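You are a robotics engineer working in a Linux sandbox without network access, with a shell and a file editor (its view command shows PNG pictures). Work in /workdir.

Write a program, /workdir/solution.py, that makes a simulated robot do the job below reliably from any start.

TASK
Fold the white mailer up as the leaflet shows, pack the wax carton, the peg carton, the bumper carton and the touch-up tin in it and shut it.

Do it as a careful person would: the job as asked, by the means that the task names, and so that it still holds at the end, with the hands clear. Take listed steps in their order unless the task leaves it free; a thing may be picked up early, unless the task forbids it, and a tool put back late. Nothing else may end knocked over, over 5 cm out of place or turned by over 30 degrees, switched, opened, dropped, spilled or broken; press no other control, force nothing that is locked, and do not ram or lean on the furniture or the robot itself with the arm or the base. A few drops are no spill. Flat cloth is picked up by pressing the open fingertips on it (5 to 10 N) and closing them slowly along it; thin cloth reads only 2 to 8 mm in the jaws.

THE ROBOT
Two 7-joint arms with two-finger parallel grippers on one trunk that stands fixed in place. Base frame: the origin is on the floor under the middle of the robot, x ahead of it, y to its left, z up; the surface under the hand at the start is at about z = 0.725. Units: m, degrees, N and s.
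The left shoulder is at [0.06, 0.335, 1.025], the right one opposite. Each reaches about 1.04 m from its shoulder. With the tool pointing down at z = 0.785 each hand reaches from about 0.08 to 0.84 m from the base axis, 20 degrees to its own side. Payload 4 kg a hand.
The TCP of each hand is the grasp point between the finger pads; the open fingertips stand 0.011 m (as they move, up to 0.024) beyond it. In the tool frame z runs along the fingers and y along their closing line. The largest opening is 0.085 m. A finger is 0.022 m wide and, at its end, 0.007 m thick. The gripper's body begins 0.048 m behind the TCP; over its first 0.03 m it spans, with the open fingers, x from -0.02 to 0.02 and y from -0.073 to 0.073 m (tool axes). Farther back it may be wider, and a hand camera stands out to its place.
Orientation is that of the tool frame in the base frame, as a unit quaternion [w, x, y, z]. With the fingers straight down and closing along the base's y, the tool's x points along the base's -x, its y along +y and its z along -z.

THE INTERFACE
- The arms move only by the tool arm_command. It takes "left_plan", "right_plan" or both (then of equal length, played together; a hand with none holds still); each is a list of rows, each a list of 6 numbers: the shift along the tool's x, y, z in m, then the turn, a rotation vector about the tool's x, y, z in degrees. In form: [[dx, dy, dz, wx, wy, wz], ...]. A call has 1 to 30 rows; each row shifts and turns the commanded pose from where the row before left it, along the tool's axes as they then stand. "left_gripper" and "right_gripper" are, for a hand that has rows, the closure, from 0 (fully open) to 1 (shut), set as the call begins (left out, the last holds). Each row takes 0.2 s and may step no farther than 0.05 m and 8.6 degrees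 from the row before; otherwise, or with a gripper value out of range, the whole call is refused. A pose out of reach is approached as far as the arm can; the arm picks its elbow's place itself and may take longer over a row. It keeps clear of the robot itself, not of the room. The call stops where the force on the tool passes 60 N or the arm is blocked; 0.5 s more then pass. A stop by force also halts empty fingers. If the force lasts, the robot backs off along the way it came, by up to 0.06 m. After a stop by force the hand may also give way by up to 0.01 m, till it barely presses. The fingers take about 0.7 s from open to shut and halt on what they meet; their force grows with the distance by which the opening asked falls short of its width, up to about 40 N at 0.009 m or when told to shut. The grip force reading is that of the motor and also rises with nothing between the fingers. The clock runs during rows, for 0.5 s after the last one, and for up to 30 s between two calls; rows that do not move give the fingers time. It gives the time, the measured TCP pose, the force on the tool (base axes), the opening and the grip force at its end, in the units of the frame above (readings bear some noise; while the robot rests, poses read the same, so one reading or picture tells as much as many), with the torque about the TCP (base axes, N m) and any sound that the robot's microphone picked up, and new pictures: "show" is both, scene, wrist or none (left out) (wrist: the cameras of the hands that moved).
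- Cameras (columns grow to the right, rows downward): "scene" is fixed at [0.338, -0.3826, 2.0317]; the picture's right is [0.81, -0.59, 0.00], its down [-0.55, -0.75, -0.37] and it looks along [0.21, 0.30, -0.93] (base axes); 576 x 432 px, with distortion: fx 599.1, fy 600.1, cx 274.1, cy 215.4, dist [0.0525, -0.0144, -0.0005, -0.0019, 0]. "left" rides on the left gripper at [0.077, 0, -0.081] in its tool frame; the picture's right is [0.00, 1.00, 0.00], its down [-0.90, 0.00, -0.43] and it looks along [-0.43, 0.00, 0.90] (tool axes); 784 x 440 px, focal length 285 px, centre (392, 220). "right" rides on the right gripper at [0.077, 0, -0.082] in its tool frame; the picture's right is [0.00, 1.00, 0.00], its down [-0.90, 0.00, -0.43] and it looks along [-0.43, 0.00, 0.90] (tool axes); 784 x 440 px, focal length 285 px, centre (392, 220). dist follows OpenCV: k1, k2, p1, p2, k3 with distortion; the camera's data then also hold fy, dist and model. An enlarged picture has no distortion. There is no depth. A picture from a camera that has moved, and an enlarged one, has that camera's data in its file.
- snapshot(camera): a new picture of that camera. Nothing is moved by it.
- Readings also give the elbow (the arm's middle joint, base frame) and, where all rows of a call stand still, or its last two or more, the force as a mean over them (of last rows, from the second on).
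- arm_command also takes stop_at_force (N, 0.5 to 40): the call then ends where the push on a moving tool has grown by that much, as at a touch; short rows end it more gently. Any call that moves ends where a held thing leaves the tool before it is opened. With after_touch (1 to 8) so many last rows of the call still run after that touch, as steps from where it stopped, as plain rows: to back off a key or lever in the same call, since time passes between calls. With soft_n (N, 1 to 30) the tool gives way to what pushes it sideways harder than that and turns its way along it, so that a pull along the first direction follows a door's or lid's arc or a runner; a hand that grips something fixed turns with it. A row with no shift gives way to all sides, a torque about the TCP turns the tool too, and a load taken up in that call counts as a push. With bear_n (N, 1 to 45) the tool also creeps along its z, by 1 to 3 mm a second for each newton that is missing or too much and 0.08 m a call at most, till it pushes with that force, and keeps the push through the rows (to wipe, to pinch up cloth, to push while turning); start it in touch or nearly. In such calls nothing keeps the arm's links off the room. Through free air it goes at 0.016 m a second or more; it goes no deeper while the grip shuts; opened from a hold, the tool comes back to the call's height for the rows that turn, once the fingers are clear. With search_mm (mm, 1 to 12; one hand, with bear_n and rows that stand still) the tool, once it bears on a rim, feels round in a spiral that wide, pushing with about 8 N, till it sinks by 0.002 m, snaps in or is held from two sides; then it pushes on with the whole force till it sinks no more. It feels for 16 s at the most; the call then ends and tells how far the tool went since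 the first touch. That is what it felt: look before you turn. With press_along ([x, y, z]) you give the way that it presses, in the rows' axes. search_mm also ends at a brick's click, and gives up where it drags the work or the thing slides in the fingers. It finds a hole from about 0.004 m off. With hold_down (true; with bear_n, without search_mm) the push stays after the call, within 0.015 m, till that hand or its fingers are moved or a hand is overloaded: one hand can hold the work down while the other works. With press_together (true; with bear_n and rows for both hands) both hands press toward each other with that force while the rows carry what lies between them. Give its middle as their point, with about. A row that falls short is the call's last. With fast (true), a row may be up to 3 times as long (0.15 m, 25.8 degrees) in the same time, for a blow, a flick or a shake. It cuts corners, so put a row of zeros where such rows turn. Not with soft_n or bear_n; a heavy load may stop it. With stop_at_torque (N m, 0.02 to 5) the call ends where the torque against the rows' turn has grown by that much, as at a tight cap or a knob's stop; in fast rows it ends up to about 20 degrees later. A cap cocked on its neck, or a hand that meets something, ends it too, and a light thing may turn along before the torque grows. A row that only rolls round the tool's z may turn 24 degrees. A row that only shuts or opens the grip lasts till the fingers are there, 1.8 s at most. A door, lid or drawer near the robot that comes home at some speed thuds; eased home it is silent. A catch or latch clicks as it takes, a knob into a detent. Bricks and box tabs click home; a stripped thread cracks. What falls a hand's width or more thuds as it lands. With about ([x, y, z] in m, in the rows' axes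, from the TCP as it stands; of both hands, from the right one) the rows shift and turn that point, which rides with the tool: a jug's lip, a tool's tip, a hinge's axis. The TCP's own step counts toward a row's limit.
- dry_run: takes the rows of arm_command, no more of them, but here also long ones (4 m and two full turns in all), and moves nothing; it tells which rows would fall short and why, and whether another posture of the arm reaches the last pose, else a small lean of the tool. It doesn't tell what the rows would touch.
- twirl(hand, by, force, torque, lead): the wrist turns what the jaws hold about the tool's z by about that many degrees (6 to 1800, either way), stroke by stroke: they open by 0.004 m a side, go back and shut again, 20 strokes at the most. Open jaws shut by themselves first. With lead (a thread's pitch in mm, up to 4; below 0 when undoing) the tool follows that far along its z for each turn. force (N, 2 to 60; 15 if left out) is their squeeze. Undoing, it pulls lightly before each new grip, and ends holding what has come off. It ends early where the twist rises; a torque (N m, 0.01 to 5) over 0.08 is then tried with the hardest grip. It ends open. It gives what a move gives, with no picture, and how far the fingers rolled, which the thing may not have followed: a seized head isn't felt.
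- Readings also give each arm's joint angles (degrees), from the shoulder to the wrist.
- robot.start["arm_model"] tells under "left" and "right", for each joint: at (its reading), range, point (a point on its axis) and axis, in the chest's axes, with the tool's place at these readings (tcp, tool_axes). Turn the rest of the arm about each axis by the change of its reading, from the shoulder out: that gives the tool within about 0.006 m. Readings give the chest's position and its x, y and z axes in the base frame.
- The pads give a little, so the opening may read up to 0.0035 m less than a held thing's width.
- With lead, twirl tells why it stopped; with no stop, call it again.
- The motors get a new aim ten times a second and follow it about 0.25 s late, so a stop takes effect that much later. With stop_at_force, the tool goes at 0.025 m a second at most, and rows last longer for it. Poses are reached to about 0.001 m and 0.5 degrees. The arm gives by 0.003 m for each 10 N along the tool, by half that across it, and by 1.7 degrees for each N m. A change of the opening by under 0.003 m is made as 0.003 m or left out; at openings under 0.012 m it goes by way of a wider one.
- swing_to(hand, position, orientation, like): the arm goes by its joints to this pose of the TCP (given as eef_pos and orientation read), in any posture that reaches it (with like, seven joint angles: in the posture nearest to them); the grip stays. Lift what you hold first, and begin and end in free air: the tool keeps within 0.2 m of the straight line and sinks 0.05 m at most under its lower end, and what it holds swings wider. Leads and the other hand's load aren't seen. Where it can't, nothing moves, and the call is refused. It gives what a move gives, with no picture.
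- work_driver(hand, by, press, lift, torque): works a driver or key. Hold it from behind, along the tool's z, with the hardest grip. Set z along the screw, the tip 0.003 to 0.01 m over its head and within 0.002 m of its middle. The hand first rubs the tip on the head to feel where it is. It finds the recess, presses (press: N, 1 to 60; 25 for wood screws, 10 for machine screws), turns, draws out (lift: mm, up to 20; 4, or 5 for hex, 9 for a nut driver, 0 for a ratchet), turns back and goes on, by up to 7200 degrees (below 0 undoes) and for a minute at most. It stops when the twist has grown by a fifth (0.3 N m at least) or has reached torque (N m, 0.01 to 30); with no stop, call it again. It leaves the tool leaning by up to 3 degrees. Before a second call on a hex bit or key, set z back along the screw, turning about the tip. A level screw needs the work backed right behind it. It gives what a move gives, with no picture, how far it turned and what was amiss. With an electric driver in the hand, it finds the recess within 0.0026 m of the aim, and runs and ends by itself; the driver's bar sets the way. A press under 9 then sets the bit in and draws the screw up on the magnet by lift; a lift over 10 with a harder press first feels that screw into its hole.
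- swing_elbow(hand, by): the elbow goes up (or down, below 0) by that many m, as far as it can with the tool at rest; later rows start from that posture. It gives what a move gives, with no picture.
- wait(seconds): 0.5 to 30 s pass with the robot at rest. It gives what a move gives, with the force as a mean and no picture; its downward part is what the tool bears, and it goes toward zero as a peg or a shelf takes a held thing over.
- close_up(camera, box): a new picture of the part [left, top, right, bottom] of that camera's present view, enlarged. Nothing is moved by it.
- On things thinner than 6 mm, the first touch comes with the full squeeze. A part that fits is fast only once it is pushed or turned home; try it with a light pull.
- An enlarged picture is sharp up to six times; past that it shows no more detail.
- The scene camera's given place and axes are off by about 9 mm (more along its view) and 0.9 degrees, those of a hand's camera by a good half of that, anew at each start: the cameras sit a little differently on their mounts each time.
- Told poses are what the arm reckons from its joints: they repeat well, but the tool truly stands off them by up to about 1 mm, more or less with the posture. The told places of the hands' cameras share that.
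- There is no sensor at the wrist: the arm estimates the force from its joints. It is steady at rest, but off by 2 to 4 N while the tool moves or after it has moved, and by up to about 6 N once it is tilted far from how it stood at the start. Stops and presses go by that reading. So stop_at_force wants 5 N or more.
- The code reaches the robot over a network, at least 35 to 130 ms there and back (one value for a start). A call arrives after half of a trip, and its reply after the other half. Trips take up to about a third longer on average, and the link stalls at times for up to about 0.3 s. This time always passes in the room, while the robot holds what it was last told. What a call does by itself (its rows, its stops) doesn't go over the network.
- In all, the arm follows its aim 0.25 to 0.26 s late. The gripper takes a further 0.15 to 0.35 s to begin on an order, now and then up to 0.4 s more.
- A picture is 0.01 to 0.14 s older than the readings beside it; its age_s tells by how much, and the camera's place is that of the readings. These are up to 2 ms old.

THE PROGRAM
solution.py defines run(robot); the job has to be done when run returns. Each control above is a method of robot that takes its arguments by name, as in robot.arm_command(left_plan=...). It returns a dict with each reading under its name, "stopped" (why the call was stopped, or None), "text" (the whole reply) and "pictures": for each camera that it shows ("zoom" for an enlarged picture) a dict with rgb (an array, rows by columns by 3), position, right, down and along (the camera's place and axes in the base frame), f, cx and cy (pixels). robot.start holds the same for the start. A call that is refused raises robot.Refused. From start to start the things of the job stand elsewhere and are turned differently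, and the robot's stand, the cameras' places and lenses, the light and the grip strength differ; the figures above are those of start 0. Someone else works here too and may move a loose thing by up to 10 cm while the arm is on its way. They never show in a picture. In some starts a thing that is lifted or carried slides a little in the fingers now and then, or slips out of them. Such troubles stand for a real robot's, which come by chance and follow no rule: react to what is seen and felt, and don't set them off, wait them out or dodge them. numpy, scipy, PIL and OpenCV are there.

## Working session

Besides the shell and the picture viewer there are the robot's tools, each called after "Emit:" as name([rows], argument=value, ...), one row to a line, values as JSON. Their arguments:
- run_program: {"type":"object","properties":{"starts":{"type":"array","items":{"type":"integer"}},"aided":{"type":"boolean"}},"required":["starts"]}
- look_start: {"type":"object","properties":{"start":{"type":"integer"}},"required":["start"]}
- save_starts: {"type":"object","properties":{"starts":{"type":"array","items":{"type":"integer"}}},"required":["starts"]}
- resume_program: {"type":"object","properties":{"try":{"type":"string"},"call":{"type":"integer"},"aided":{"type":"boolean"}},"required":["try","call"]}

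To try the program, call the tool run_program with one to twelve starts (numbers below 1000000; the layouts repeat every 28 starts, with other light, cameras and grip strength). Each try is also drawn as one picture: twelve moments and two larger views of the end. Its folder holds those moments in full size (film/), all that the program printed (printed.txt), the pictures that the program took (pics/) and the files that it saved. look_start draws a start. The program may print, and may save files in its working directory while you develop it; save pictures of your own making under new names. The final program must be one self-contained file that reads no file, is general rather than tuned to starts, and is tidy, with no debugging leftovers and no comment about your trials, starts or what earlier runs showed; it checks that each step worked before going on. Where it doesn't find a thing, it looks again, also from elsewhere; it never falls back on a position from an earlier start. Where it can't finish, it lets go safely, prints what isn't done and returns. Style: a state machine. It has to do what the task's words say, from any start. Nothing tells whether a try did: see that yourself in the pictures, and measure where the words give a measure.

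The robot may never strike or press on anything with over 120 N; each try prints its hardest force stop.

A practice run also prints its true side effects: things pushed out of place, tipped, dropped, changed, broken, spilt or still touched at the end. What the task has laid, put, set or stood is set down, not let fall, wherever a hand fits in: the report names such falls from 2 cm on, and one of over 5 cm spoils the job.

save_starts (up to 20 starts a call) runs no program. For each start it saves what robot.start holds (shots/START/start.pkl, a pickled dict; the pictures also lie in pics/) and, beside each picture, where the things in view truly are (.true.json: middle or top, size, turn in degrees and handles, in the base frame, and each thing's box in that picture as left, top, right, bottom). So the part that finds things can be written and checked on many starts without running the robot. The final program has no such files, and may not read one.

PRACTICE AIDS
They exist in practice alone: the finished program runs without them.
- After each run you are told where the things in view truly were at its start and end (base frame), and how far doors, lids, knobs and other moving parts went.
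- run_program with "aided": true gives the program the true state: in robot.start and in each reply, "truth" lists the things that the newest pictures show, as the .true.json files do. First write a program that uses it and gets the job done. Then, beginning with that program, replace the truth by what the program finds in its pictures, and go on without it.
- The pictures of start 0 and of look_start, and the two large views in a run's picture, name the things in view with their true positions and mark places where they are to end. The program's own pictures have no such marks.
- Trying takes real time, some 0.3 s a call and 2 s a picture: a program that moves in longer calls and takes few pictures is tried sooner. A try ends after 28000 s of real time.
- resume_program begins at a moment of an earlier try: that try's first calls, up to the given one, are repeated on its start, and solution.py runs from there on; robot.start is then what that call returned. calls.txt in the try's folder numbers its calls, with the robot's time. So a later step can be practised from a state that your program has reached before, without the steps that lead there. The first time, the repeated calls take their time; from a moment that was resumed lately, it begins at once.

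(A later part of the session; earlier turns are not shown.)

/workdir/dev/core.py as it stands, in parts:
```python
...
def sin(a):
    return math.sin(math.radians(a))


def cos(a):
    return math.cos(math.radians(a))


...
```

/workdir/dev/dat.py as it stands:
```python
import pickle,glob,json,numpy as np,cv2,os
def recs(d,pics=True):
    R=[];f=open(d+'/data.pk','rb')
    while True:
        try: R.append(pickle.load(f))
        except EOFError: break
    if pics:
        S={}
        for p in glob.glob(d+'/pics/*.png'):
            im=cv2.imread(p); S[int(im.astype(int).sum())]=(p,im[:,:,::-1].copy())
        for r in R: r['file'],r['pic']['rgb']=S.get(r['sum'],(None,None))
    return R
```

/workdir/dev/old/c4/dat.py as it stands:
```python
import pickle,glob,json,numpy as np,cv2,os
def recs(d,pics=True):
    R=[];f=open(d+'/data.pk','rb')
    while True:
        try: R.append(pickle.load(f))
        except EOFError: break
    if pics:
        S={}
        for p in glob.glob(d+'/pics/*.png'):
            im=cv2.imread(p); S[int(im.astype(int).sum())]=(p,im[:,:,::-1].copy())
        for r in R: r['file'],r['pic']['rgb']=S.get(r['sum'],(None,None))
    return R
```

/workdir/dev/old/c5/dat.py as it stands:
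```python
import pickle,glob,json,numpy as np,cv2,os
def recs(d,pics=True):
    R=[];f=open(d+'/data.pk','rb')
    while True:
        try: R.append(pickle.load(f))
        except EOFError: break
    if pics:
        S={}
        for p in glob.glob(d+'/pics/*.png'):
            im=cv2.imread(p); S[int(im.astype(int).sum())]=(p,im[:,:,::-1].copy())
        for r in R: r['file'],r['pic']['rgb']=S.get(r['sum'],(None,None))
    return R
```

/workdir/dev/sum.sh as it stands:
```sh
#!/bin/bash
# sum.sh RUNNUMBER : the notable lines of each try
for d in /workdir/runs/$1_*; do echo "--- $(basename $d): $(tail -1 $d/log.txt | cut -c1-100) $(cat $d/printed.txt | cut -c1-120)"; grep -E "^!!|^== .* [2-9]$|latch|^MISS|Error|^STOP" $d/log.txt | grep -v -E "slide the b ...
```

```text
truly, at the start (base frame, m): white mailer middle [0.548, -0.125, 0.726], turned -88.0 degrees; wax carton middle [0.735, 0.147, 0.733], turned 64.0 degrees; white mailer inside top [0.552, -0.125, 0.728], turned -88.0 degrees; peg carton middle [0.906, 0.203, 0.735], turned -41.0 degrees; bumper carton middle [0.733, -0.375, 0.734], turned -171.0 degrees; touch-up tin middle [0.607, -0.515, 0.737], turned 168.0 degrees; white mailer left inner wall middle [0.539, 0.092, 0.726], turned to 0.0 degrees (shut 90.0, open 0.0); white mailer left wall top middle [0.541, 0.055, 0.726], turned to 0.0 degrees (shut 90.0, open 0.0); white mailer left outer wall middle [0.542, 0.018, 0.726], turned to 0.0 degrees (shut 90.0, open 0.0); white mailer right inner wall middle [0.556, -0.341, 0.726], turned to 0.0 degrees (shut 90.0, open 0.0); white mailer right wall top middle [0.555, -0.304, 0.726], turned to 0.0 degrees (shut 90.0, open 0.0); white mailer left front ear middle [0.443, 0.006, 0.726], turned to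 -0.0 degrees (shut 90.0, open 0.0); white mailer right front ear middle [0.454, -0.263, 0.726], turned to -0.0 degrees (shut 90.0, open 0.0); white mailer left back ear middle [0.642, 0.014, 0.726], turned to 0.0 degrees (shut 90.0, open 0.0); white mailer right outer wall middle [0.554, -0.267, 0.726], turned to 0.0 degrees (shut 90.0, open 0.0); white mailer right back ear middle [0.652, -0.256, 0.726], turned to 0.0 degrees (shut 90.0, open 0.0)
truly, at the end (base frame, m): white mailer right wall top middle [0.518, -0.11, 0.794], turned to 93.6 degrees (shut 90.0, open 0.0); white mailer left wall top middle [0.521, 0.1, 0.794], turned to 92.4 degrees (shut 90.0, open 0.0); white mailer lid middle [0.52, -0.005, 0.792], turned to 90.9 degrees (shut 90.0, open 0.0); white mailer right lid wing middle [0.518, -0.102, 0.767], turned to 90.2 degrees (shut 90.0, open 0.0); white mailer left lid wing middle [0.521, 0.092, 0.767], turned to 90.3 degrees (shut 90.0, open 0.0); white mailer right outer wall middle [0.518, -0.113, 0.761], turned to 89.6 degrees (shut 90.0, open 0.0); white mailer left outer wall middle [0.521, 0.104, 0.761], turned to 89.6 degrees (shut 90.0, open 0.0); white mailer right inner wall middle [0.518, -0.106, 0.761], turned to 85.8 degrees (shut 90.0, open 0.0); white mailer left inner wall middle [0.521, 0.097, 0.761], turned to 87.0 degrees (shut 90.0, open 0.0); white mailer front wall middle [0.453, -0.004, 0.76], turned to 89.2 degrees (shut 90.0, open 0.0); white mailer tuck flap middle [0.456, -0.004, 0.759], turned to 88.7 degrees (shut 90.0, open 0.0); white mailer back wall middle [0.585, -0.006, 0.761], turned to 91.1 degrees (shut 90.0, open 0.0)
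truly, parts that move: white mailer left inner wall turns from 90 (shut) to 0 (open) degrees: 0 at the start, 0 to 108.1 on the way, 87 at the end; white mailer left wall top turns from 90 (shut) to 0 (open) degrees: 0 at the start, -0.1 to 97.8 on the way, 92.4 at the end; white mailer left outer wall turns from 90 (shut) to 0 (open) degrees: 0 at the start, -0.4 to 90.4 on the way, 89.6 at the end; white mailer right inner wall turns from 90 (shut) to 0 (open) degrees: 0 at the start, 0 to 101 on the way, 85.8 at the end; white mailer right wall top turns from 90 (shut) to 0 (open) degrees: 0 at the start, -0.1 to 99 on the way, 93.6 at the end; white mailer left front ear turns from 90 (shut) to 0 (open) degrees: -0 at the start, -76.4 to 157.9 on the way, 89.6 at the end; white mailer right front ear turns from 90 (shut) to 0 (open) degrees: -0 at the start, -76.4 to 158.1 on the way, 89.6 at the end; white mailer left back ear turns from 90 (shut) to 0 (open) degrees: 0 at the start, -40.1 to 155.1 on the way, 89.6 at the end

start 99: the program ran to its end; ended at 1037 s after 528 calls; force stops 0; side effects: none; picture: runs/052_start99/film.png
truly, at the start (base frame, m): white mailer middle [0.515, -0.077, 0.726], turned -93.0 degrees; wax carton middle [0.817, 0.167, 0.733], turned 60.0 degrees; white mailer inside top [0.519, -0.077, 0.728], turned -93.0 degrees; peg carton middle [0.668, 0.251, 0.735], turned 107.0 degrees; bumper carton middle [0.687, -0.329, 0.734], turned 91.0 degrees; touch-up tin middle [0.636, -0.461, 0.737], turned 106.0 degrees; white mailer right inner wall middle [0.502, -0.293, 0.726], turned to 0.0 degrees (shut 90.0, open 0.0); white mailer right wall top middle [0.505, -0.256, 0.726], turned to 0.0 degrees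 (shut 90.0, open 0.0); white mailer right outer wall middle [0.507, -0.219, 0.726], turned to 0.0 degrees (shut 90.0, open 0.0); white mailer left inner wall middle [0.528, 0.14, 0.726], turned to 0.0 degrees (shut 90.0, open 0.0); white mailer left wall top middle [0.526, 0.103, 0.726], turned to 0.0 degrees (shut 90.0, open 0.0); white mailer left outer wall middle [0.524, 0.066, 0.726], turned to 0.0 degrees (shut 90.0, open 0.0); white mailer right back ear middle [0.606, -0.217, 0.726], turned to 0.0 degrees (shut 90.0, open 0.0); white mailer right front ear middle [0.408, -0.205, 0.726], turned to 0.0 degrees (shut 90.0, open 0.0); white mailer left front ear middle [0.424, 0.064, 0.726], turned to -0.0 degrees (shut 90.0, open 0.0); white mailer left back ear middle [0.623, 0.052, 0.726], turned to 0.0 degrees (shut 90.0, open 0.0)
truly, at the end (base frame, m): white mailer right wall top middle [0.514, -0.107, 0.794], turned to 91.8 degrees (shut 90.0, open 0.0); white mailer left wall top middle [0.522, 0.103, 0.794], turned to 90.8 degrees (shut 90.0, open 0.0); white mailer lid middle [0.518, -0.002, 0.792], turned to 90.9 degrees (shut 90.0, open 0.0); white mailer right lid wing middle [0.514, -0.099, 0.767], turned to 90.6 degrees (shut 90.0, open 0.0); white mailer left lid wing middle [0.522, 0.095, 0.767], turned to 90.4 degrees (shut 90.0, open 0.0); white mailer right outer wall middle [0.513, -0.111, 0.761], turned to 89.6 degrees (shut 90.0, open 0.0); white mailer right inner wall middle [0.514, -0.103, 0.761], turned to 87.6 degrees (shut 90.0, open 0.0); white mailer left outer wall middle [0.523, 0.106, 0.761], turned to 89.6 degrees (shut 90.0, open 0.0); white mailer left inner wall middle [0.522, 0.099, 0.761], turned to 88.6 degrees (shut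 90.0, open 0.0); white mailer front wall middle [0.451, 0.001, 0.76], turned to 89.2 degrees (shut 90.0, open 0.0); white mailer tuck flap middle [0.454, 0.001, 0.759], turned to 88.7 degrees (shut 90.0, open 0.0); white mailer back wall middle [0.584, -0.005, 0.761], turned to 91.1 degrees (shut 90.0, open 0.0)
truly, parts that move: white mailer right inner wall turns from 90 (shut) to 0 (open) degrees: 0 at the start, 0 to 99.4 on the way, 87.6 at the end; white mailer right wall top turns from 90 (shut) to 0 (open) degrees: 0 at the start, -0.1 to 98.5 on the way, 91.8 at the end; white mailer right outer wall turns from 90 (shut) to 0 (open) degrees: 0 at the start, -0.3 to 90.4 on the way, 89.6 at the end; white mailer left inner wall turns from 90 (shut) to 0 (open) degrees: 0 at the start, 0 to 115.3 on the way, 88.6 at the end; white mailer left wall top turns from 90 (shut) to 0 (open) degrees: 0 at the start, -0.1 to 94 on the way, 90.8 at the end; white mailer left outer wall turns from 90 (shut) to 0 (open) degrees: 0 at the start, -0.5 to 90.3 on the way, 89.6 at the end; white mailer right back ear turns from 90 (shut) to 0 (open) degrees: 0 at the start, -77.1 to 157.4 on the way, 89.6 at the end; white mailer right front ear turns from 90 (shut) to 0 (open) degrees: 0 at the start, -76.2 to 157.4 on the way, 89.6 at the end

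start 102: the program ran to its end; ended at 993 s after 516 calls; force stops 0; side effects: none; picture: runs/052_start102/film.png
truly, at the start (base frame, m): white mailer middle [0.585, -0.007, 0.726], turned -110.0 degrees; wax carton middle [0.557, 0.258, 0.733], turned -113.0 degrees; white mailer inside top [0.589, -0.009, 0.728], turned -110.0 degrees; peg carton middle [0.705, 0.331, 0.735], turned 70.0 degrees; bumper carton middle [0.721, -0.424, 0.734], turned 160.0 degrees; touch-up tin middle [0.639, -0.28, 0.737], turned -33.0 degrees; white mailer left front ear middle [0.537, 0.153, 0.726], turned to -0.0 degrees (shut 90.0, open 0.0); white mailer right inner wall middle [0.512, -0.211, 0.726], turned to 0.0 degrees (shut 90.0, open 0.0); white mailer right wall top middle [0.525, -0.177, 0.726], turned to 0.0 degrees (shut 90.0, open 0.0); white mailer right outer wall middle [0.537, -0.141, 0.726], turned to 0.0 degrees (shut 90.0, open 0.0); white mailer right front ear middle [0.446, -0.101, 0.726], turned to -0.0 degrees (shut 90.0, open 0.0); white mailer left wall top middle [0.645, 0.162, 0.726], turned to 0.0 degrees (shut 90.0, open 0.0); white mailer left inner wall middle [0.658, 0.197, 0.726], turned to 0.0 degrees (shut 90.0, open 0.0); white mailer right back ear middle [0.633, -0.168, 0.726], turned to 0.0 degrees (shut 90.0, open 0.0); white mailer left outer wall middle [0.633, 0.127, 0.726], turned to 0.0 degrees (shut 90.0, open 0.0); white mailer front wall middle [0.491, 0.026, 0.726], turned to 0.0 degrees (shut 90.0, open 0.0)
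truly, at the end (base frame, m): white mailer right wall top middle [0.512, -0.103, 0.794], turned to 91.0 degrees (shut 90.0, open 0.0); white mailer left wall top middle [0.527, 0.107, 0.794], turned to 90.8 degrees (shut 90.0, open 0.0); white mailer lid middle [0.52, 0.002, 0.792], turned to 90.9 degrees (shut 90.0, open 0.0); white mailer right lid wing middle [0.512, -0.094, 0.767], turned to 90.3 degrees (shut 90.0, open 0.0); white mailer left lid wing middle [0.527, 0.099, 0.767], turned to 90.4 degrees (shut 90.0, open 0.0); white mailer right outer wall middle [0.512, -0.106, 0.761], turned to 89.6 degrees (shut 90.0, open 0.0); white mailer right inner wall middle [0.512, -0.099, 0.761], turned to 88.4 degrees (shut 90.0, open 0.0); white mailer left outer wall middle [0.528, 0.111, 0.761], turned to 89.6 degrees (shut 90.0, open 0.0); white mailer left inner wall middle [0.527, 0.103, 0.761], turned to 88.6 degrees (shut 90.0, open 0.0); white mailer front wall middle [0.453, 0.007, 0.76], turned to 89.2 degrees (shut 90.0, open 0.0); white mailer tuck flap middle [0.456, 0.007, 0.759], turned to 88.7 degrees (shut 90.0, open 0.0); white mailer back wall middle [0.585, -0.003, 0.761], turned to 91.1 degrees (shut 90.0, open 0.0)
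truly, parts that move: white mailer left front ear turns from 90 (shut) to 0 (open) degrees: -0 at the start, -76.7 to 158.2 on the way, 89.6 at the end; white mailer right inner wall turns from 90 (shut) to 0 (open) degrees: 0 at the start, 0 to 109.2 on the way, 88.4 at the end; white mailer right wall top turns from 90 (shut) to 0 (open) degrees: 0 at the start, -0.1 to 98.4 on the way, 91 at the end; white mailer right outer wall turns from 90 (shut) to 0 (open) degrees: 0 at the start, -0.2 to 90.4 on the way, 89.6 at the end; white mailer right front ear turns from 90 (shut) to 0 (open) degrees: -0 at the start, -76.7 to 159.2 on the way, 89.6 at the end; white mailer left wall top turns from 90 (shut) to 0 (open) degrees: 0 at the start, -0.1 to 94.2 on the way, 90.8 at the end; white mailer left inner wall turns from 90 (shut) to 0 (open) degrees: 0 at the start, 0 to 112.3 on the way, 88.6 at the end; white mailer right back ear turns from 90 (shut) to 0 (open) degrees: 0 at the start, -71.9 to 156.1 on the way, 89.6 at the end

start 103: the program ran to its end; ended at 939 s after 474 calls; force stops 0; side effects: none; picture: runs/052_start103/film.png
truly, at the start (base frame, m): white mailer middle [0.571, -0.002, 0.726], turned -98.0 degrees; wax carton middle [0.772, 0.29, 0.733], turned -150.0 degrees; white mailer inside top [0.575, -0.003, 0.728], turned -98.0 degrees; peg carton middle [0.577, 0.382, 0.735], turned -46.0 degrees; bumper carton middle [0.733, -0.36, 0.734], turned 154.0 degrees; touch-up tin middle [0.618, -0.316, 0.737], turned 24.0 degrees; white mailer left front ear middle [0.491, 0.145, 0.726], turned to -0.0 degrees (shut 90.0, open 0.0); white mailer left wall top middle [0.595, 0.176, 0.726], turned to 0.0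 degrees (shut 90.0, open 0.0); white mailer left inner wall middle [0.6, 0.212, 0.726], turned to 0.0 degrees (shut 90.0, open 0.0); white mailer left outer wall middle [0.59, 0.139, 0.726], turned to 0.0 degrees (shut 90.0, open 0.0); white mailer right inner wall middle [0.542, -0.217, 0.726], turned to 0.0 degrees (shut 90.0, open 0.0); white mailer right wall top middle [0.547, -0.181, 0.726], turned to 0.0 degrees (shut 90.0, open 0.0); white mailer right outer wall middle [0.552, -0.144, 0.726], turned to 0.0 degrees (shut 90.0, open 0.0); white mailer right front ear middle [0.454, -0.123, 0.726], turned to -0.0 degrees (shut 90.0, open 0.0); white mailer front wall middle [0.471, 0.011, 0.726], turned to 0.0 degrees (shut 90.0, open 0.0); white mailer left back ear middle [0.687, 0.118, 0.726], turned to 0.0 degrees (shut 90.0, open 0.0)
truly, at the end (base frame, m): white mailer right wall top middle [0.517, -0.108, 0.794], turned to 91.2 degrees (shut 90.0, open 0.0); white mailer left wall top middle [0.524, 0.102, 0.795], turned to 88.7 degrees (shut 90.0, open 0.0); white mailer lid middle [0.521, -0.003, 0.792], turned to 90.9 degrees (shut 90.0, open 0.0); white mailer right lid wing middle [0.517, -0.1, 0.767], turned to 90.6 degrees (shut 90.0, open 0.0); white mailer left lid wing middle [0.524, 0.094, 0.767], turned to 90.4 degrees (shut 90.0, open 0.0); white mailer right outer wall middle [0.516, -0.111, 0.761], turned to 89.6 degrees (shut 90.0, open 0.0); white mailer right inner wall middle [0.517, -0.104, 0.761], turned to 88.2 degrees (shut 90.0, open 0.0); white mailer left outer wall middle [0.524, 0.106, 0.761], turned to 89.6 degrees (shut 90.0, open 0.0); white mailer left inner wall middle [0.524, 0.098, 0.761], turned to 90.7 degrees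 (shut 90.0, open 0.0); white mailer front wall middle [0.453, -0.001, 0.76], turned to 89.2 degrees (shut 90.0, open 0.0); white mailer tuck flap middle [0.456, -0.001, 0.759], turned to 88.7 degrees (shut 90.0, open 0.0); white mailer back wall middle [0.586, -0.005, 0.761], turned to 91.1 degrees (shut 90.0, open 0.0)
truly, parts that move: white mailer left front ear turns from 90 (shut) to 0 (open) degrees: -0 at the start, -76.5 to 157.8 on the way, 89.6 at the end; white mailer left wall top turns from 90 (shut) to 0 (open) degrees: 0 at the start, -0.1 to 92.1 on the way, 88.7 at the end; white mailer left inner wall turns from 90 (shut) to 0 (open) degrees: 0 at the start, 0 to 116.1 on the way, 90.7 at the end; white mailer left outer wall turns from 90 (shut) to 0 (open) degrees: 0 at the start, -0.5 to 90.3 on the way, 89.6 at the end; white mailer right inner wall turns from 90 (shut) to 0 (open) degrees: 0 at the start, 0 to 102.3 on the way, 88.2 at the end; white mailer right wall top turns from 90 (shut) to 0 (open) degrees: 0 at the start, -0.1 to 98.6 on the way, 91.2 at the end; white mailer right outer wall turns from 90 (shut) to 0 (open) degrees: 0 at the start, -0.2 to 90.4 on the way, 89.6 at the end; white mailer right front ear turns from 90 (shut) to 0 (open) degrees: -0 at the start, -76.5 to 157.3 on the way, 89.6 at the end

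start 104: the program ran to its end; ended at 992 s after 515 calls; force stops 0; side effects: none; picture: runs/052_start104/film.png
truly, at the start (base frame, m): white mailer middle [0.564, -0.109, 0.726], turned -72.0 degrees; wax carton middle [0.494, 0.231, 0.733], turned -50.0 degrees; white mailer inside top [0.568, -0.108, 0.728], turned -72.0 degrees; peg carton middle [0.644, 0.168, 0.735], turned -61.0 degrees; bumper carton middle [0.72, -0.381, 0.734], turned 60.0 degrees; touch-up tin middle [0.488, -0.456, 0.737], turned 159.0 degrees; white mailer left inner wall middle [0.499, 0.097, 0.726], turned to 0.0 degrees (shut 90.0, open 0.0); white mailer left wall top middle [0.51, 0.062, 0.726], turned to 0.0 degrees (shut 90.0, open 0.0); white mailer left outer wall middle [0.521, 0.026, 0.726], turned to 0.0 degrees (shut 90.0, open 0.0); white mailer right front ear middle [0.51, -0.268, 0.726], turned to -0.0 degrees (shut 90.0, open 0.0); white mailer left back ear middle [0.618, 0.049, 0.726], turned to 0.0 degrees (shut 90.0, open 0.0); white mailer left front ear middle [0.429, -0.011, 0.726], turned to -0.0 degrees (shut 90.0, open 0.0); white mailer right inner wall middle [0.629, -0.316, 0.726], turned to 0.0 degrees (shut 90.0, open 0.0); white mailer right wall top middle [0.618, -0.281, 0.726], turned to 0.0 degrees (shut 90.0, open 0.0); white mailer right outer wall middle [0.607, -0.245, 0.726], turned to 0.0 degrees (shut 90.0, open 0.0); white mailer left lid wing middle [0.718, 0.068, 0.726], turned to 0.0 degrees (shut 90.0, open 0.0)
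truly, at the end (base frame, m): white mailer left wall top middle [0.517, 0.097, 0.794], turned to 90.8 degrees (shut 90.0, open 0.0); white mailer right wall top middle [0.518, -0.113, 0.794], turned to 92.4 degrees (shut 90.0, open 0.0); white mailer lid middle [0.518, -0.008, 0.792], turned to 90.9 degrees (shut 90.0, open 0.0); white mailer right lid wing middle [0.518, -0.105, 0.767], turned to 90.2 degrees (shut 90.0, open 0.0); white mailer left lid wing middle [0.517, 0.089, 0.767], turned to 90.1 degrees (shut 90.0, open 0.0); white mailer left outer wall middle [0.517, 0.101, 0.761], turned to 89.6 degrees (shut 90.0, open 0.0); white mailer left inner wall middle [0.517, 0.094, 0.761], turned to 88.6 degrees (shut 90.0, open 0.0); white mailer right outer wall middle [0.518, -0.116, 0.761], turned to 89.6 degrees (shut 90.0, open 0.0); white mailer right inner wall middle [0.518, -0.109, 0.761], turned to 87.0 degrees (shut 90.0, open 0.0); white mailer front wall middle [0.45, -0.008, 0.76], turned to 89.2 degrees (shut 90.0, open 0.0); white mailer tuck flap middle [0.453, -0.008, 0.759], turned to 88.7 degrees (shut 90.0, open 0.0); white mailer back wall middle [0.583, -0.007, 0.761], turned to 91.1 degrees (shut 90.0, open 0.0)
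truly, parts that move: white mailer left inner wall turns from 90 (shut) to 0 (open) degrees: 0 at the start, 0 to 112.2 on the way, 88.6 at the end; white mailer left wall top turns from 90 (shut) to 0 (open) degrees: 0 at the start, -0.1 to 93.9 on the way, 90.8 at the end; white mailer left outer wall turns from 90 (shut) to 0 (open) degrees: 0 at the start, -0.5 to 90.3 on the way, 89.6 at the end; white mailer right front ear turns from 90 (shut) to 0 (open) degrees: -0 at the start, -76.6 to 157.5 on the way, 89.6 at the end; white mailer left back ear turns from 90 (shut) to 0 (open) degrees: 0 at the start, -39.7 to 155.6 on the way, 89.6 at the end; white mailer left front ear turns from 90 (shut) to 0 (open) degrees: -0 at the start, -76.6 to 157.4 on the way, 89.6 at the end; white mailer right inner wall turns from 90 (shut) to 0 (open) degrees: 0 at the start, 0 to 107.6 on the way, 87 at the end; white mailer right wall top turns from 90 (shut) to 0 (open) degrees: 0 at the start, -0.1 to 98.7 on the way, 92.4 at the end

start 105: the program ran to its end; ended at 1038 s after 538 calls; force stops 0; side effects: none; picture: runs/052_start105/film.png
truly, at the start (base frame, m): white mailer middle [0.557, 0.047, 0.726], turned -63.0 degrees; wax carton middle [0.584, 0.343, 0.733], turned 22.0 degrees; white mailer inside top [0.56, 0.048, 0.728], turned -63.0 degrees; peg carton middle [0.763, 0.335, 0.735], turned -27.0 degrees; bumper carton middle [0.517, -0.277, 0.734], turned 6.0 degrees; touch-up tin middle [0.792, -0.166, 0.737], turned -114.0 degrees; white mailer right front ear middle [0.531, -0.119, 0.726], turned to -0.0 degrees (shut 90.0, open 0.0); white mailer right wall top middle [0.639, -0.113, 0.726], turned to 0.0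 degrees (shut 90.0, open 0.0); white mailer right inner wall middle [0.656, -0.146, 0.726], turned to 0.0 degrees (shut 90.0, open 0.0); white mailer right outer wall middle [0.622, -0.08, 0.726], turned to 0.0 degrees (shut 90.0, open 0.0); white mailer left wall top middle [0.474, 0.206, 0.726], turned to 0.0 degrees (shut 90.0, open 0.0); white mailer left inner wall middle [0.457, 0.239, 0.726], turned to 0.0 degrees (shut 90.0, open 0.0); white mailer left outer wall middle [0.491, 0.173, 0.726], turned to 0.0 degrees (shut 90.0, open 0.0); white mailer left back ear middle [0.583, 0.212, 0.726], turned to 0.0 degrees (shut 90.0, open 0.0); white mailer front wall middle [0.468, 0.0, 0.726], turned to 0.0 degrees (shut 90.0, open 0.0); white mailer left front ear middle [0.407, 0.121, 0.726], turned to -0.0 degrees (shut 90.0, open 0.0)
truly, at the end (base frame, m): white mailer left wall top middle [0.521, 0.11, 0.795], turned to 90.4 degrees (shut 90.0, open 0.0); white mailer right wall top middle [0.514, -0.1, 0.794], turned to 90.9 degrees (shut 90.0, open 0.0); white mailer lid middle [0.518, 0.005, 0.792], turned to 90.9 degrees (shut 90.0, open 0.0); white mailer left lid wing middle [0.521, 0.102, 0.767], turned to 90.4 degrees (shut 90.0, open 0.0); white mailer right lid wing middle [0.514, -0.092, 0.767], turned to 90.4 degrees (shut 90.0, open 0.0); white mailer right outer wall middle [0.514, -0.103, 0.761], turned to 89.6 degrees (shut 90.0, open 0.0); white mailer left outer wall middle [0.521, 0.113, 0.761], turned to 89.6 degrees (shut 90.0, open 0.0); white mailer left inner wall middle [0.521, 0.106, 0.761], turned to 89.0 degrees (shut 90.0, open 0.0); white mailer right inner wall middle [0.514, -0.096, 0.761], turned to 88.5 degrees (shut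 90.0, open 0.0); white mailer front wall middle [0.451, 0.007, 0.76], turned to 89.2 degrees (shut 90.0, open 0.0); white mailer tuck flap middle [0.454, 0.007, 0.759], turned to 88.7 degrees (shut 90.0, open 0.0); white mailer back wall middle [0.583, 0.003, 0.761], turned to 91.1 degrees (shut 90.0, open 0.0)
truly, parts that move: white mailer right front ear turns from 90 (shut) to 0 (open) degrees: -0 at the start, -76.7 to 157.8 on the way, 89.6 at the end; white mailer right wall top turns from 90 (shut) to 0 (open) degrees: 0 at the start, -0.1 to 98.8 on the way, 90.9 at the end; white mailer right inner wall turns from 90 (shut) to 0 (open) degrees: 0 at the start, 0 to 109.6 on the way, 88.5 at the end; white mailer right outer wall turns from 90 (shut) to 0 (open) degrees: 0 at the start, -0.3 to 90.4 on the way, 89.6 at the end; white mailer left wall top turns from 90 (shut) to 0 (open) degrees: 0 at the start, -0.1 to 93.9 on the way, 90.4 at the end; white mailer left inner wall turns from 90 (shut) to 0 (open) degrees: 0 at the start, 0 to 112.1 on the way, 89 at the end; white mailer left outer wall turns from 90 (shut) to 0 (open) degrees: 0 at the start, -0.7 to 90.3 on the way, 89.6 at the end; white mailer left back ear turns from 90 (shut) to 0 (open) degrees: 0 at the start, -33.4 to 156.6 on the way, 89.6 at the end

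start 106: the program ran to its end; ended at 996 s after 518 calls; force stops 0; side effects: none; picture: runs/052_start106/film.png
truly, at the start (base frame, m): white mailer middle [0.552, 0.147, 0.726], turned -103.0 degrees; wax carton middle [0.733, 0.516, 0.733], turned -18.0 degrees; white mailer inside top [0.556, 0.146, 0.728], turned -103.0 degrees; peg carton middle [0.617, 0.525, 0.735], turned 70.0 degrees; bumper carton middle [0.653, -0.32, 0.734], turned -12.0 degrees; touch-up tin middle [0.738, -0.174, 0.737], turned -82.0 degrees; white mailer right inner wall middle [0.505, -0.064, 0.726], turned to 0.0 degrees (shut 90.0, open 0.0); white mailer right wall top middle [0.513, -0.028, 0.726], turned to 0.0 degrees (shut 90.0, open 0.0); white mailer right outer wall middle [0.521, 0.008, 0.726], turned to 0.0 degrees (shut 90.0, open 0.0); white mailer right back ear middle [0.62, -0.006, 0.726], turned to 0.0 degrees (shut 90.0, open 0.0); white mailer left inner wall middle [0.6, 0.359, 0.726], turned to 0.0 degrees (shut 90.0, open 0.0); white mailer left wall top middle [0.592, 0.323, 0.726], turned to 0.0 degrees (shut 90.0, open 0.0); white mailer left front ear middle [0.485, 0.301, 0.726], turned to -0.0 degrees (shut 90.0, open 0.0); white mailer left outer wall middle [0.584, 0.286, 0.726], turned to 0.0 degrees (shut 90.0, open 0.0); white mailer right front ear middle [0.426, 0.037, 0.726], turned to -0.0 degrees (shut 90.0, open 0.0); white mailer right lid wing middle [0.721, -0.016, 0.726], turned to 0.0 degrees (shut 90.0, open 0.0)
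truly, at the end (base frame, m): white mailer right wall top middle [0.515, -0.101, 0.794], turned to 90.8 degrees (shut 90.0, open 0.0); white mailer left wall top middle [0.523, 0.109, 0.794], turned to 90.7 degrees (shut 90.0, open 0.0); white mailer lid middle [0.52, 0.004, 0.792], turned to 90.9 degrees (shut 90.0, open 0.0); white mailer right lid wing middle [0.516, -0.093, 0.767], turned to 90.1 degrees (shut 90.0, open 0.0); white mailer left lid wing middle [0.523, 0.101, 0.767], turned to 90.5 degrees (shut 90.0, open 0.0); white mailer right outer wall middle [0.515, -0.104, 0.761], turned to 89.6 degrees (shut 90.0, open 0.0); white mailer right inner wall middle [0.515, -0.097, 0.761], turned to 88.5 degrees (shut 90.0, open 0.0); white mailer left outer wall middle [0.524, 0.113, 0.761], turned to 89.6 degrees (shut 90.0, open 0.0); white mailer left inner wall middle [0.523, 0.105, 0.761], turned to 88.7 degrees (shut 90.0, open 0.0); white mailer front wall middle [0.452, 0.007, 0.76], turned to 89.2 degrees (shut 90.0, open 0.0); white mailer tuck flap middle [0.455, 0.007, 0.759], turned to 88.7 degrees (shut 90.0, open 0.0); white mailer back wall middle [0.585, 0.001, 0.761], turned to 91.1 degrees (shut 90.0, open 0.0)
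truly, parts that move: white mailer right inner wall turns from 90 (shut) to 0 (open) degrees: 0 at the start, 0 to 108.6 on the way, 88.5 at the end; white mailer right wall top turns from 90 (shut) to 0 (open) degrees: 0 at the start, -0.1 to 98.8 on the way, 90.8 at the end; white mailer right outer wall turns from 90 (shut) to 0 (open) degrees: 0 at the start, -0.4 to 90.4 on the way, 89.6 at the end; white mailer right back ear turns from 90 (shut) to 0 (open) degrees: 0 at the start, -64.4 to 156.1 on the way, 89.6 at the end; white mailer left inner wall turns from 90 (shut) to 0 (open) degrees: 0 at the start, 0 to 111.7 on the way, 88.7 at the end; white mailer left wall top turns from 90 (shut) to 0 (open) degrees: 0 at the start, -0.1 to 93.9 on the way, 90.7 at the end; white mailer left front ear turns from 90 (shut) to 0 (open) degrees: -0 at the start, -77.2 to 157.7 on the way, 89.6 at the end; white mailer left outer wall turns from 90 (shut) to 0 (open) degrees: 0 at the start, -0.8 to 90.4 on the way, 89.6 at the end

start 107: the program ran to its end; ended at 1069 s after 542 calls; force stops 0; side effects: none; picture: runs/052_start107/film.png
truly, at the start (base frame, m): white mailer middle [0.572, -0.053, 0.726], turned -88.0 degrees; wax carton middle [0.752, 0.289, 0.733], turned -166.0 degrees; white mailer inside top [0.576, -0.053, 0.728], turned -88.0 degrees; peg carton middle [0.716, 0.172, 0.735], turned 169.0 degrees; bumper carton middle [0.694, -0.319, 0.734], turned 143.0 degrees; touch-up tin middle [0.863, -0.296, 0.737], turned 59.0 degrees; white mailer left wall top middle [0.565, 0.127, 0.726], turned to 0.0 degrees (shut 90.0, open 0.0); white mailer left inner wall middle [0.563, 0.164, 0.726], turned to 0.0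 degrees (shut 90.0, open 0.0); white mailer left outer wall middle [0.566, 0.089, 0.726], turned to 0.0 degrees (shut 90.0, open 0.0); white mailer left front ear middle [0.467, 0.078, 0.726], turned to -0.0 degrees (shut 90.0, open 0.0); white mailer left back ear middle [0.665, 0.086, 0.726], turned to 0.0 degrees (shut 90.0, open 0.0); white mailer front wall middle [0.471, -0.057, 0.726], turned to 0.0 degrees (shut 90.0, open 0.0); white mailer back wall middle [0.672, -0.049, 0.726], turned to -0.0 degrees (shut 90.0, open 0.0); white mailer right front ear middle [0.478, -0.192, 0.726], turned to -0.0 degrees (shut 90.0, open 0.0); white mailer left lid wing middle [0.767, 0.077, 0.726], turned to 0.0 degrees (shut 90.0, open 0.0); white mailer right outer wall middle [0.577, -0.195, 0.726], turned to 0.0 degrees (shut 90.0, open 0.0)
truly, at the end (base frame, m): white mailer right wall top middle [0.519, -0.102, 0.794], turned to 92.2 degrees (shut 90.0, open 0.0); white mailer left wall top middle [0.526, 0.108, 0.794], turned to 92.4 degrees (shut 90.0, open 0.0); white mailer lid middle [0.523, 0.003, 0.792], turned to 91.1 degrees (shut 90.0, open 0.0); white mailer right lid wing middle [0.519, -0.094, 0.767], turned to 90.4 degrees (shut 90.0, open 0.0); white mailer left lid wing middle [0.526, 0.1, 0.767], turned to 90.3 degrees (shut 90.0, open 0.0); white mailer right outer wall middle [0.519, -0.105, 0.761], turned to 89.6 degrees (shut 90.0, open 0.0); white mailer right inner wall middle [0.519, -0.098, 0.761], turned to 87.2 degrees (shut 90.0, open 0.0); white mailer left outer wall middle [0.526, 0.112, 0.761], turned to 89.6 degrees (shut 90.0, open 0.0); white mailer left inner wall middle [0.526, 0.105, 0.761], turned to 87.0 degrees (shut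 90.0, open 0.0); white mailer front wall middle [0.456, 0.005, 0.76], turned to 89.4 degrees (shut 90.0, open 0.0); white mailer tuck flap middle [0.459, 0.005, 0.759], turned to 88.5 degrees (shut 90.0, open 0.0); white mailer back wall middle [0.588, 0.001, 0.761], turned to 90.9 degrees (shut 90.0, open 0.0)
truly, parts that move: white mailer left wall top turns from 90 (shut) to 0 (open) degrees: 0 at the start, -0.1 to 94.5 on the way, 92.4 at the end; white mailer left inner wall turns from 90 (shut) to 0 (open) degrees: 0 at the start, 0 to 102.4 on the way, 87 at the end; white mailer left outer wall turns from 90 (shut) to 0 (open) degrees: 0 at the start, -0.6 to 90.4 on the way, 89.6 at the end; white mailer left front ear turns from 90 (shut) to 0 (open) degrees: -0 at the start, -76.2 to 156.4 on the way, 89.6 at the end; white mailer left back ear turns from 90 (shut) to 0 (open) degrees: 0 at the start, -40.1 to 155.1 on the way, 89.6 at the end; white mailer front wall turns from 90 (shut) to 0 (open) degrees: 0 at the start, 0 to 160.8 on the way, 89.4 at the end; white mailer back wall turns from 90 (shut) to 0 (open) degrees: -0 at the start, -0 to 162 on the way, 90.9 at the end; white mailer right front ear turns from 90 (shut) to 0 (open) degrees: -0 at the start, -76.2 to 158.4 on the way, 89.6 at the end

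start 108: the program ran to its end; ended at 938 s after 490 calls; force stops 0; side effects: none; picture: runs/052_start108/film.png
truly, at the start (base frame, m): white mailer middle [0.596, -0.004, 0.726], turned -85.0 degrees; wax carton middle [0.646, 0.406, 0.733], turned 0.0 degrees; white mailer inside top [0.6, -0.004, 0.728], turned -85.0 degrees; peg carton middle [0.544, 0.339, 0.735], turned -93.0 degrees; bumper carton middle [0.639, -0.374, 0.734], turned -41.0 degrees; touch-up tin middle [0.737, -0.234, 0.737], turned 42.0 degrees; white mailer right front ear middle [0.509, -0.148, 0.726], turned to -0.0 degrees (shut 90.0, open 0.0); white mailer right wall top middle [0.612, -0.184, 0.726], turned to 0.0 degrees (shut 90.0, open 0.0); white mailer right inner wall middle [0.615, -0.22, 0.726], turned to 0.0 degrees (shut 90.0, open 0.0); white mailer right outer wall middle [0.608, -0.146, 0.726], turned to 0.0 degrees (shut 90.0, open 0.0); white mailer front wall middle [0.496, -0.013, 0.726], turned to 0.0 degrees (shut 90.0, open 0.0); white mailer left inner wall middle [0.576, 0.211, 0.726], turned to 0.0 degrees (shut 90.0, open 0.0); white mailer left wall top middle [0.58, 0.175, 0.726], turned to 0.0 degrees (shut 90.0, open 0.0); white mailer left front ear middle [0.485, 0.121, 0.726], turned to -0.0 degrees (shut 90.0, open 0.0); white mailer right back ear middle [0.706, -0.13, 0.726], turned to 0.0 degrees (shut 90.0, open 0.0); white mailer left outer wall middle [0.583, 0.138, 0.726], turned to 0.0 degrees (shut 90.0, open 0.0)
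truly, at the end (base frame, m): white mailer right wall top middle [0.514, -0.108, 0.795], turned to 84.2 degrees (shut 90.0, open 0.0); white mailer left wall top middle [0.519, 0.102, 0.794], turned to 92.3 degrees (shut 90.0, open 0.0); white mailer lid middle [0.517, -0.003, 0.792], turned to 90.9 degrees (shut 90.0, open 0.0); white mailer right lid wing middle [0.514, -0.1, 0.767], turned to 90.0 degrees (shut 90.0, open 0.0); white mailer left lid wing middle [0.518, 0.094, 0.767], turned to 90.2 degrees (shut 90.0, open 0.0); white mailer right inner wall middle [0.514, -0.104, 0.762], turned to 95.1 degrees (shut 90.0, open 0.0); white mailer right outer wall middle [0.514, -0.111, 0.761], turned to 89.6 degrees (shut 90.0, open 0.0); white mailer left outer wall middle [0.519, 0.106, 0.761], turned to 89.6 degrees (shut 90.0, open 0.0); white mailer left inner wall middle [0.519, 0.099, 0.761], turned to 87.1 degrees (shut 90.0, open 0.0); white mailer front wall middle [0.45, -0.001, 0.76], turned to 89.2 degrees (shut 90.0, open 0.0); white mailer tuck flap middle [0.453, -0.001, 0.759], turned to 88.7 degrees (shut 90.0, open 0.0); white mailer back wall middle [0.582, -0.004, 0.761], turned to 91.1 degrees (shut 90.0, open 0.0)
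truly, parts that move: white mailer right front ear turns from 90 (shut) to 0 (open) degrees: -0 at the start, -76 to 157.9 on the way, 89.6 at the end; white mailer right wall top turns from 90 (shut) to 0 (open) degrees: 0 at the start, -0.1 to 99 on the way, 84.2 at the end; white mailer right inner wall turns from 90 (shut) to 0 (open) degrees: 0 at the start, 0 to 100.5 on the way, 95.1 at the end; white mailer right outer wall turns from 90 (shut) to 0 (open) degrees: 0 at the start, -0.1 to 90.4 on the way, 89.6 at the end; white mailer front wall turns from 90 (shut) to 0 (open) degrees: 0 at the start, 0 to 160.8 on the way, 89.2 at the end; white mailer left inner wall turns from 90 (shut) to 0 (open) degrees: 0 at the start, 0 to 104.4 on the way, 87.1 at the end; white mailer left wall top turns from 90 (shut) to 0 (open) degrees: 0 at the start, -0.1 to 95.2 on the way, 92.3 at the end; white mailer left front ear turns from 90 (shut) to 0 (open) degrees: -0 at the start, -76 to 157.4 on the way, 89.6 at the end
```

```bash
cd /workdir/dev; ./sum.sh 052 6 | grep -v MISS; cd ../runs; for d in 052_*; do echo "$d: clicks $(grep -o click $d/log.txt | wc -l) latchrounds $(grep -c 'latch -12 0' $d/log.txt) $(python3 - $d <<'E'
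import sys,pickle,numpy as np,math
sys.path.insert(0,'/workdir/dev')
from dat import recs
R=recs(sys.argv[1],False); T={}
for r in R:
    N={t['name']:t for t in r['truth'] or []}
    if 'white mailer' in N:
        m=N['white mailer']; a=math.radians(m['yaw'])
        for k in ('wax carton','peg carton','bumper carton','touch-up tin'):
            if k in N:
                d=(np.array(N[k]['centre'])-m['centre'])*1000; T[k[:3]]=(round(d[0]*math.cos(a)+d[1]*math.sin(a)),round(-d[0]*math.sin(a)+d[1]*math.cos(a)),round(d[2]),round((N[k]['yaw']-m['yaw'])%180))
print(T)
E
)"; done
```

```text
--- 052_start102: END 1 troubles, state None 
STOP stopped in row 8 (right hand): the force on the tool changed by as much as was a
!! TROUBLE the touch-up tin is not in the fingers
== pack the touch-up tin 2
--- 052_start103: END 0 troubles, state None 
--- 052_start104: END 1 troubles, state None 
STOP stopped in row 6 (left hand): the force on the tool changed by as much as was as
!! TROUBLE the bumper carton is not in the fingers
== pack the bumper carton 2
--- 052_start105: END 1 troubles, state None 
!! TROUBLE the bumper carton has been moved
== set aside the bumper carton 2
--- 052_start106: END 0 troubles, state None 
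--- 052_start107: END 2 troubles, state None 
!! TROUBLE the peg carton has been moved
== set aside the peg carton 2
!! TROUBLE the peg carton is not in the fingers
== pack the peg carton 2
STOP stopped in row 8 (left hand): the force on the tool changed by as much as was as
--- 052_start108: END 0 troubles, state None 
--- 052_start84: END 0 troubles, state None 
--- 052_start87: END 1 troubles, state None 
!! TROUBLE the peg carton is not in the fingers
== set aside the peg carton 2
STOP stopped in row 8 (right hand): the force on the tool changed by as much as was a
--- 052_start95: END 0 troubles, state None 
STOP stopped in row 6 (right hand): the force on the tool changed by as much as was a
--- 052_start96: END 0 troubles, state None 
--- 052_start99: END 1 troubles, state None 
!! TROUBLE the wax carton has been moved
== set aside the wax carton 2
052_start102: clicks 4 latchrounds 1 {'wax': (-66, 1, 10, 90), 'peg': (63, 0, 12, 88), 'bum': (-3, 28, 11, 90), 'tou': (-4, -33, 14, 63)}
052_start103: clicks 4 latchrounds 0 {'wax': (-65, 4, 10, 91), 'peg': (64, 3, 12, 88), 'bum': (-3, 29, 11, 90), 'tou': (-2, -34, 14, 116)}
052_start104: clicks 4 latchrounds 0 {'wax': (-66, 4, 10, 92), 'peg': (63, 4, 12, 89), 'bum': (-2, 28, 11, 90), 'tou': (-2, -33, 14, 71)}
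052_start105: clicks 4 latchrounds 1 {'wax': (-66, 2, 10, 92), 'peg': (65, 2, 12, 89), 'bum': (-3, 28, 11, 90), 'tou': (-3, -34, 14, 156)}
052_start106: clicks 4 latchrounds 2 {'wax': (-65, 2, 10, 90), 'peg': (63, 2, 12, 89), 'bum': (-2, 29, 11, 90), 'tou': (-3, -34, 14, 9)}
052_start107: clicks 4 latchrounds 0 {'wax': (-65, 4, 10, 91), 'peg': (64, 3, 12, 88), 'bum': (-1, 27, 11, 90), 'tou': (-3, -33, 14, 152)}
052_start108: clicks 4 latchrounds 0 {'wax': (-66, 4, 10, 91), 'peg': (64, 2, 12, 89), 'bum': (-1, 26, 11, 90), 'tou': (-1, -36, 14, 133)}
052_start84: clicks 4 latchrounds 0 {'wax': (-65, 2, 10, 92), 'peg': (63, 4, 12, 89), 'bum': (-2, 28, 11, 90), 'tou': (-2, -32, 14, 70)}
052_start87: clicks 4 latchrounds 0 {'wax': (-64, 5, 10, 91), 'peg': (64, 6, 12, 89), 'bum': (-2, 27, 11, 91), 'tou': (-1, -35, 14, 117)}
052_start95: clicks 4 latchrounds 0 {'wax': (-66, 1, 10, 92), 'peg': (64, 2, 12, 89), 'bum': (-3, 29, 11, 90), 'tou': (-2, -34, 14, 90)}
052_start96: clicks 4 latchrounds 0 {'wax': (-65, 3, 10, 91), 'peg': (64, 3, 12, 88), 'bum': (-1, 28, 11, 90), 'tou': (-1, -33, 14, 78)}
052_start99: clicks 4 latchrounds 0 {'wax': (-66, 2, 10, 91), 'peg': (64, 2, 12, 89), 'bum': (-2, 29, 11, 90), 'tou': (-2, -34, 14, 16)}
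```

```bash
cd /workdir/runs; for d in 052_start102 052_start104 052_start107 052_start87; do echo "--- $d"; grep -B5 -A8 "TROUBLE.*not in the fingers" $d/log.txt | grep -v "get on" | cut -c1-170; grep "left the tool" $d/trace.txt | tail -1 | cut -c1-60; done; echo; grep -B3 -A3 "force on the tool changed" 052_start95/log.txt 052_start87/log.txt | cut -c1-150
```

```text
--- 052_start102
702 LOOK 507.2 1.1 -94.3 q0.78/1 | true 509 1 -94 bum@(-2,30,91)
== pack the touch-up tin 1
  714 grip (50, 180, 8, 0) | r:w49.3/18 
STOP stopped in row 4 (right hand): the held thing left the tool; the commanded pose 
  717 up | r:w44.0 
!! TROUBLE the touch-up tin is not in the fingers
731 LOOK 507.3 1.2 -94.3 q0.78/1 | true 509 1 -94 RFE=90
== pack the touch-up tin 2
  743 grip (50, 180, 8, 0) | r:w48.8/19 
  744 up | r:w48.8/19 
  752 down | r:w48.8/19 
764 LOOK 507.3 1.2 -94.4 q0.75/1 | true 509 1 -94 RFE=90 peg@(54,3,100) TRUE peg[0.505, -0.062, 0.738]-6.0 tou@(-4,-32,94)
== fold the left lid wing 1
501 968.9 arm_c l[36,32,-16,106,50,34,-175] left joints allo
--- 052_start104
666 LOOK 507.0 -5.7 -90.6 q0.82/1 LFE=86 | true 507 -5 -91 peg@(63,6,-93)
== pack the bumper carton 1
  680 grip (50, 0, 8, 0) | r:w49.3/16 
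  681 up | r:w49.3/16 
STOP stopped in row 16 (right hand): the held thing left the tool; the commanded pose
!! TROUBLE the bumper carton is not in the fingers
700 LOOK 506.9 -5.9 -90.6 q0.80/1 | true 507 -5 -91 bum(476,-307,-1)
== pack the bumper carton 2
  711 grip (50, 180, 8, 0) | r:w49.3/16 
  713 up | r:w49.3/16 
  720 down | r:w49.3/16 
732 LOOK 506.9 -5.7 -90.6 q0.81/1 | true 507 -5 -91 bum@(-1,29,90)
== pack the touch-up tin 1
360 685.0 arm_c r[-39,58,-70,119,76,57,107] right joints all
--- 052_start107
685 LOOK 510.9 4.2 -91.4 q0.80/2 | true 511 4 -91 wax@(-64,6,-89)
== pack the peg carton 1
  702 grip (45, 180, 8, 0) | l:w44.5/18 
STOP stopped in row 4 (left hand): the held thing left the tool; the commanded pose i
  706 up | l:w39.9 
!! TROUBLE the peg carton is not in the fingers
720 LOOK 510.9 4.4 -91.4 q0.81/1 | true 511 4 -91
== pack the peg carton 2
  732 grip (45, 180, 8, 0) | l:w44.5/19 
  734 up | l:w44.5/19 
STOP stopped in row 8 (left hand): the force on the tool changed by as much as was as
  743 down | l:w44.5/19 
  752 slid | l:w0.0/25 
362 703.9 arm_c l[-28,80,-80,53,80,81,156] left joints allow
--- 052_start87
60 FIND wax(601,368,0)
== set aside the peg carton 1
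  75 grip (45, 0, 8, 0) | l:w44.4/14 
STOP stopped in row 4 (left hand): the held thing left the tool; the commanded pose i
  78 up | l:w40.0 
!! TROUBLE the peg carton is not in the fingers
96 LOOK 614.5 -45.7 -80.8 q0.88/1 | true 614 -44 -81
== set aside the peg carton 2
  113 grip (45, 0, 8, 0) | l:w44.4/14 
  114 up | l:w44.4/15 
  126 down | l:w44.4/14 
130 FIND peg(751,287,-179)
== slide the blank to the work place 1
304 628.6 arm_c r[-1,59,-57,117,100,59,62] right joints allo

052_start95/log.txt-== pack the touch-up tin 1
052_start95/log.txt-  723 grip (50, 180, 8, 0) | r:w49.3/18 
052_start95/log.txt-  725 up | r:w49.3/17 
052_start95/log.txt:STOP stopped in row 6 (right hand): the force on the tool changed by as much as was a
052_start95/log.txt-  733 down | r:w49.3/17 
052_start95/log.txt-745 LOOK 506.4 -0.6 -90.2 q0.82/1 | true 507 -2 -90 tou@(-5,-30,90)
052_start95/log.txt-== fold the left lid wing 1
--
052_start87/log.txt-== pack the touch-up tin 1
052_start87/log.txt-  789 grip (50, 180, 8, 0) | r:w48.8/17 
052_start87/log.txt-  791 up | r:w48.8/17 
052_start87/log.txt:STOP stopped in row 8 (right hand): the force on the tool changed by as much as was a
052_start87/log.txt-  799 down | r:w48.8/19 
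052_start87/log.txt-812 LOOK 506.2 -5.4 -90.5 q0.71/2 L=-22 | true 505 -4 -90 LFE=90 TRUE wax[0.512, 0.059, 0.736]-179.0 tou@(-1,-34,91)
052_start87/log.txt-== fold the left lid wing 1
```

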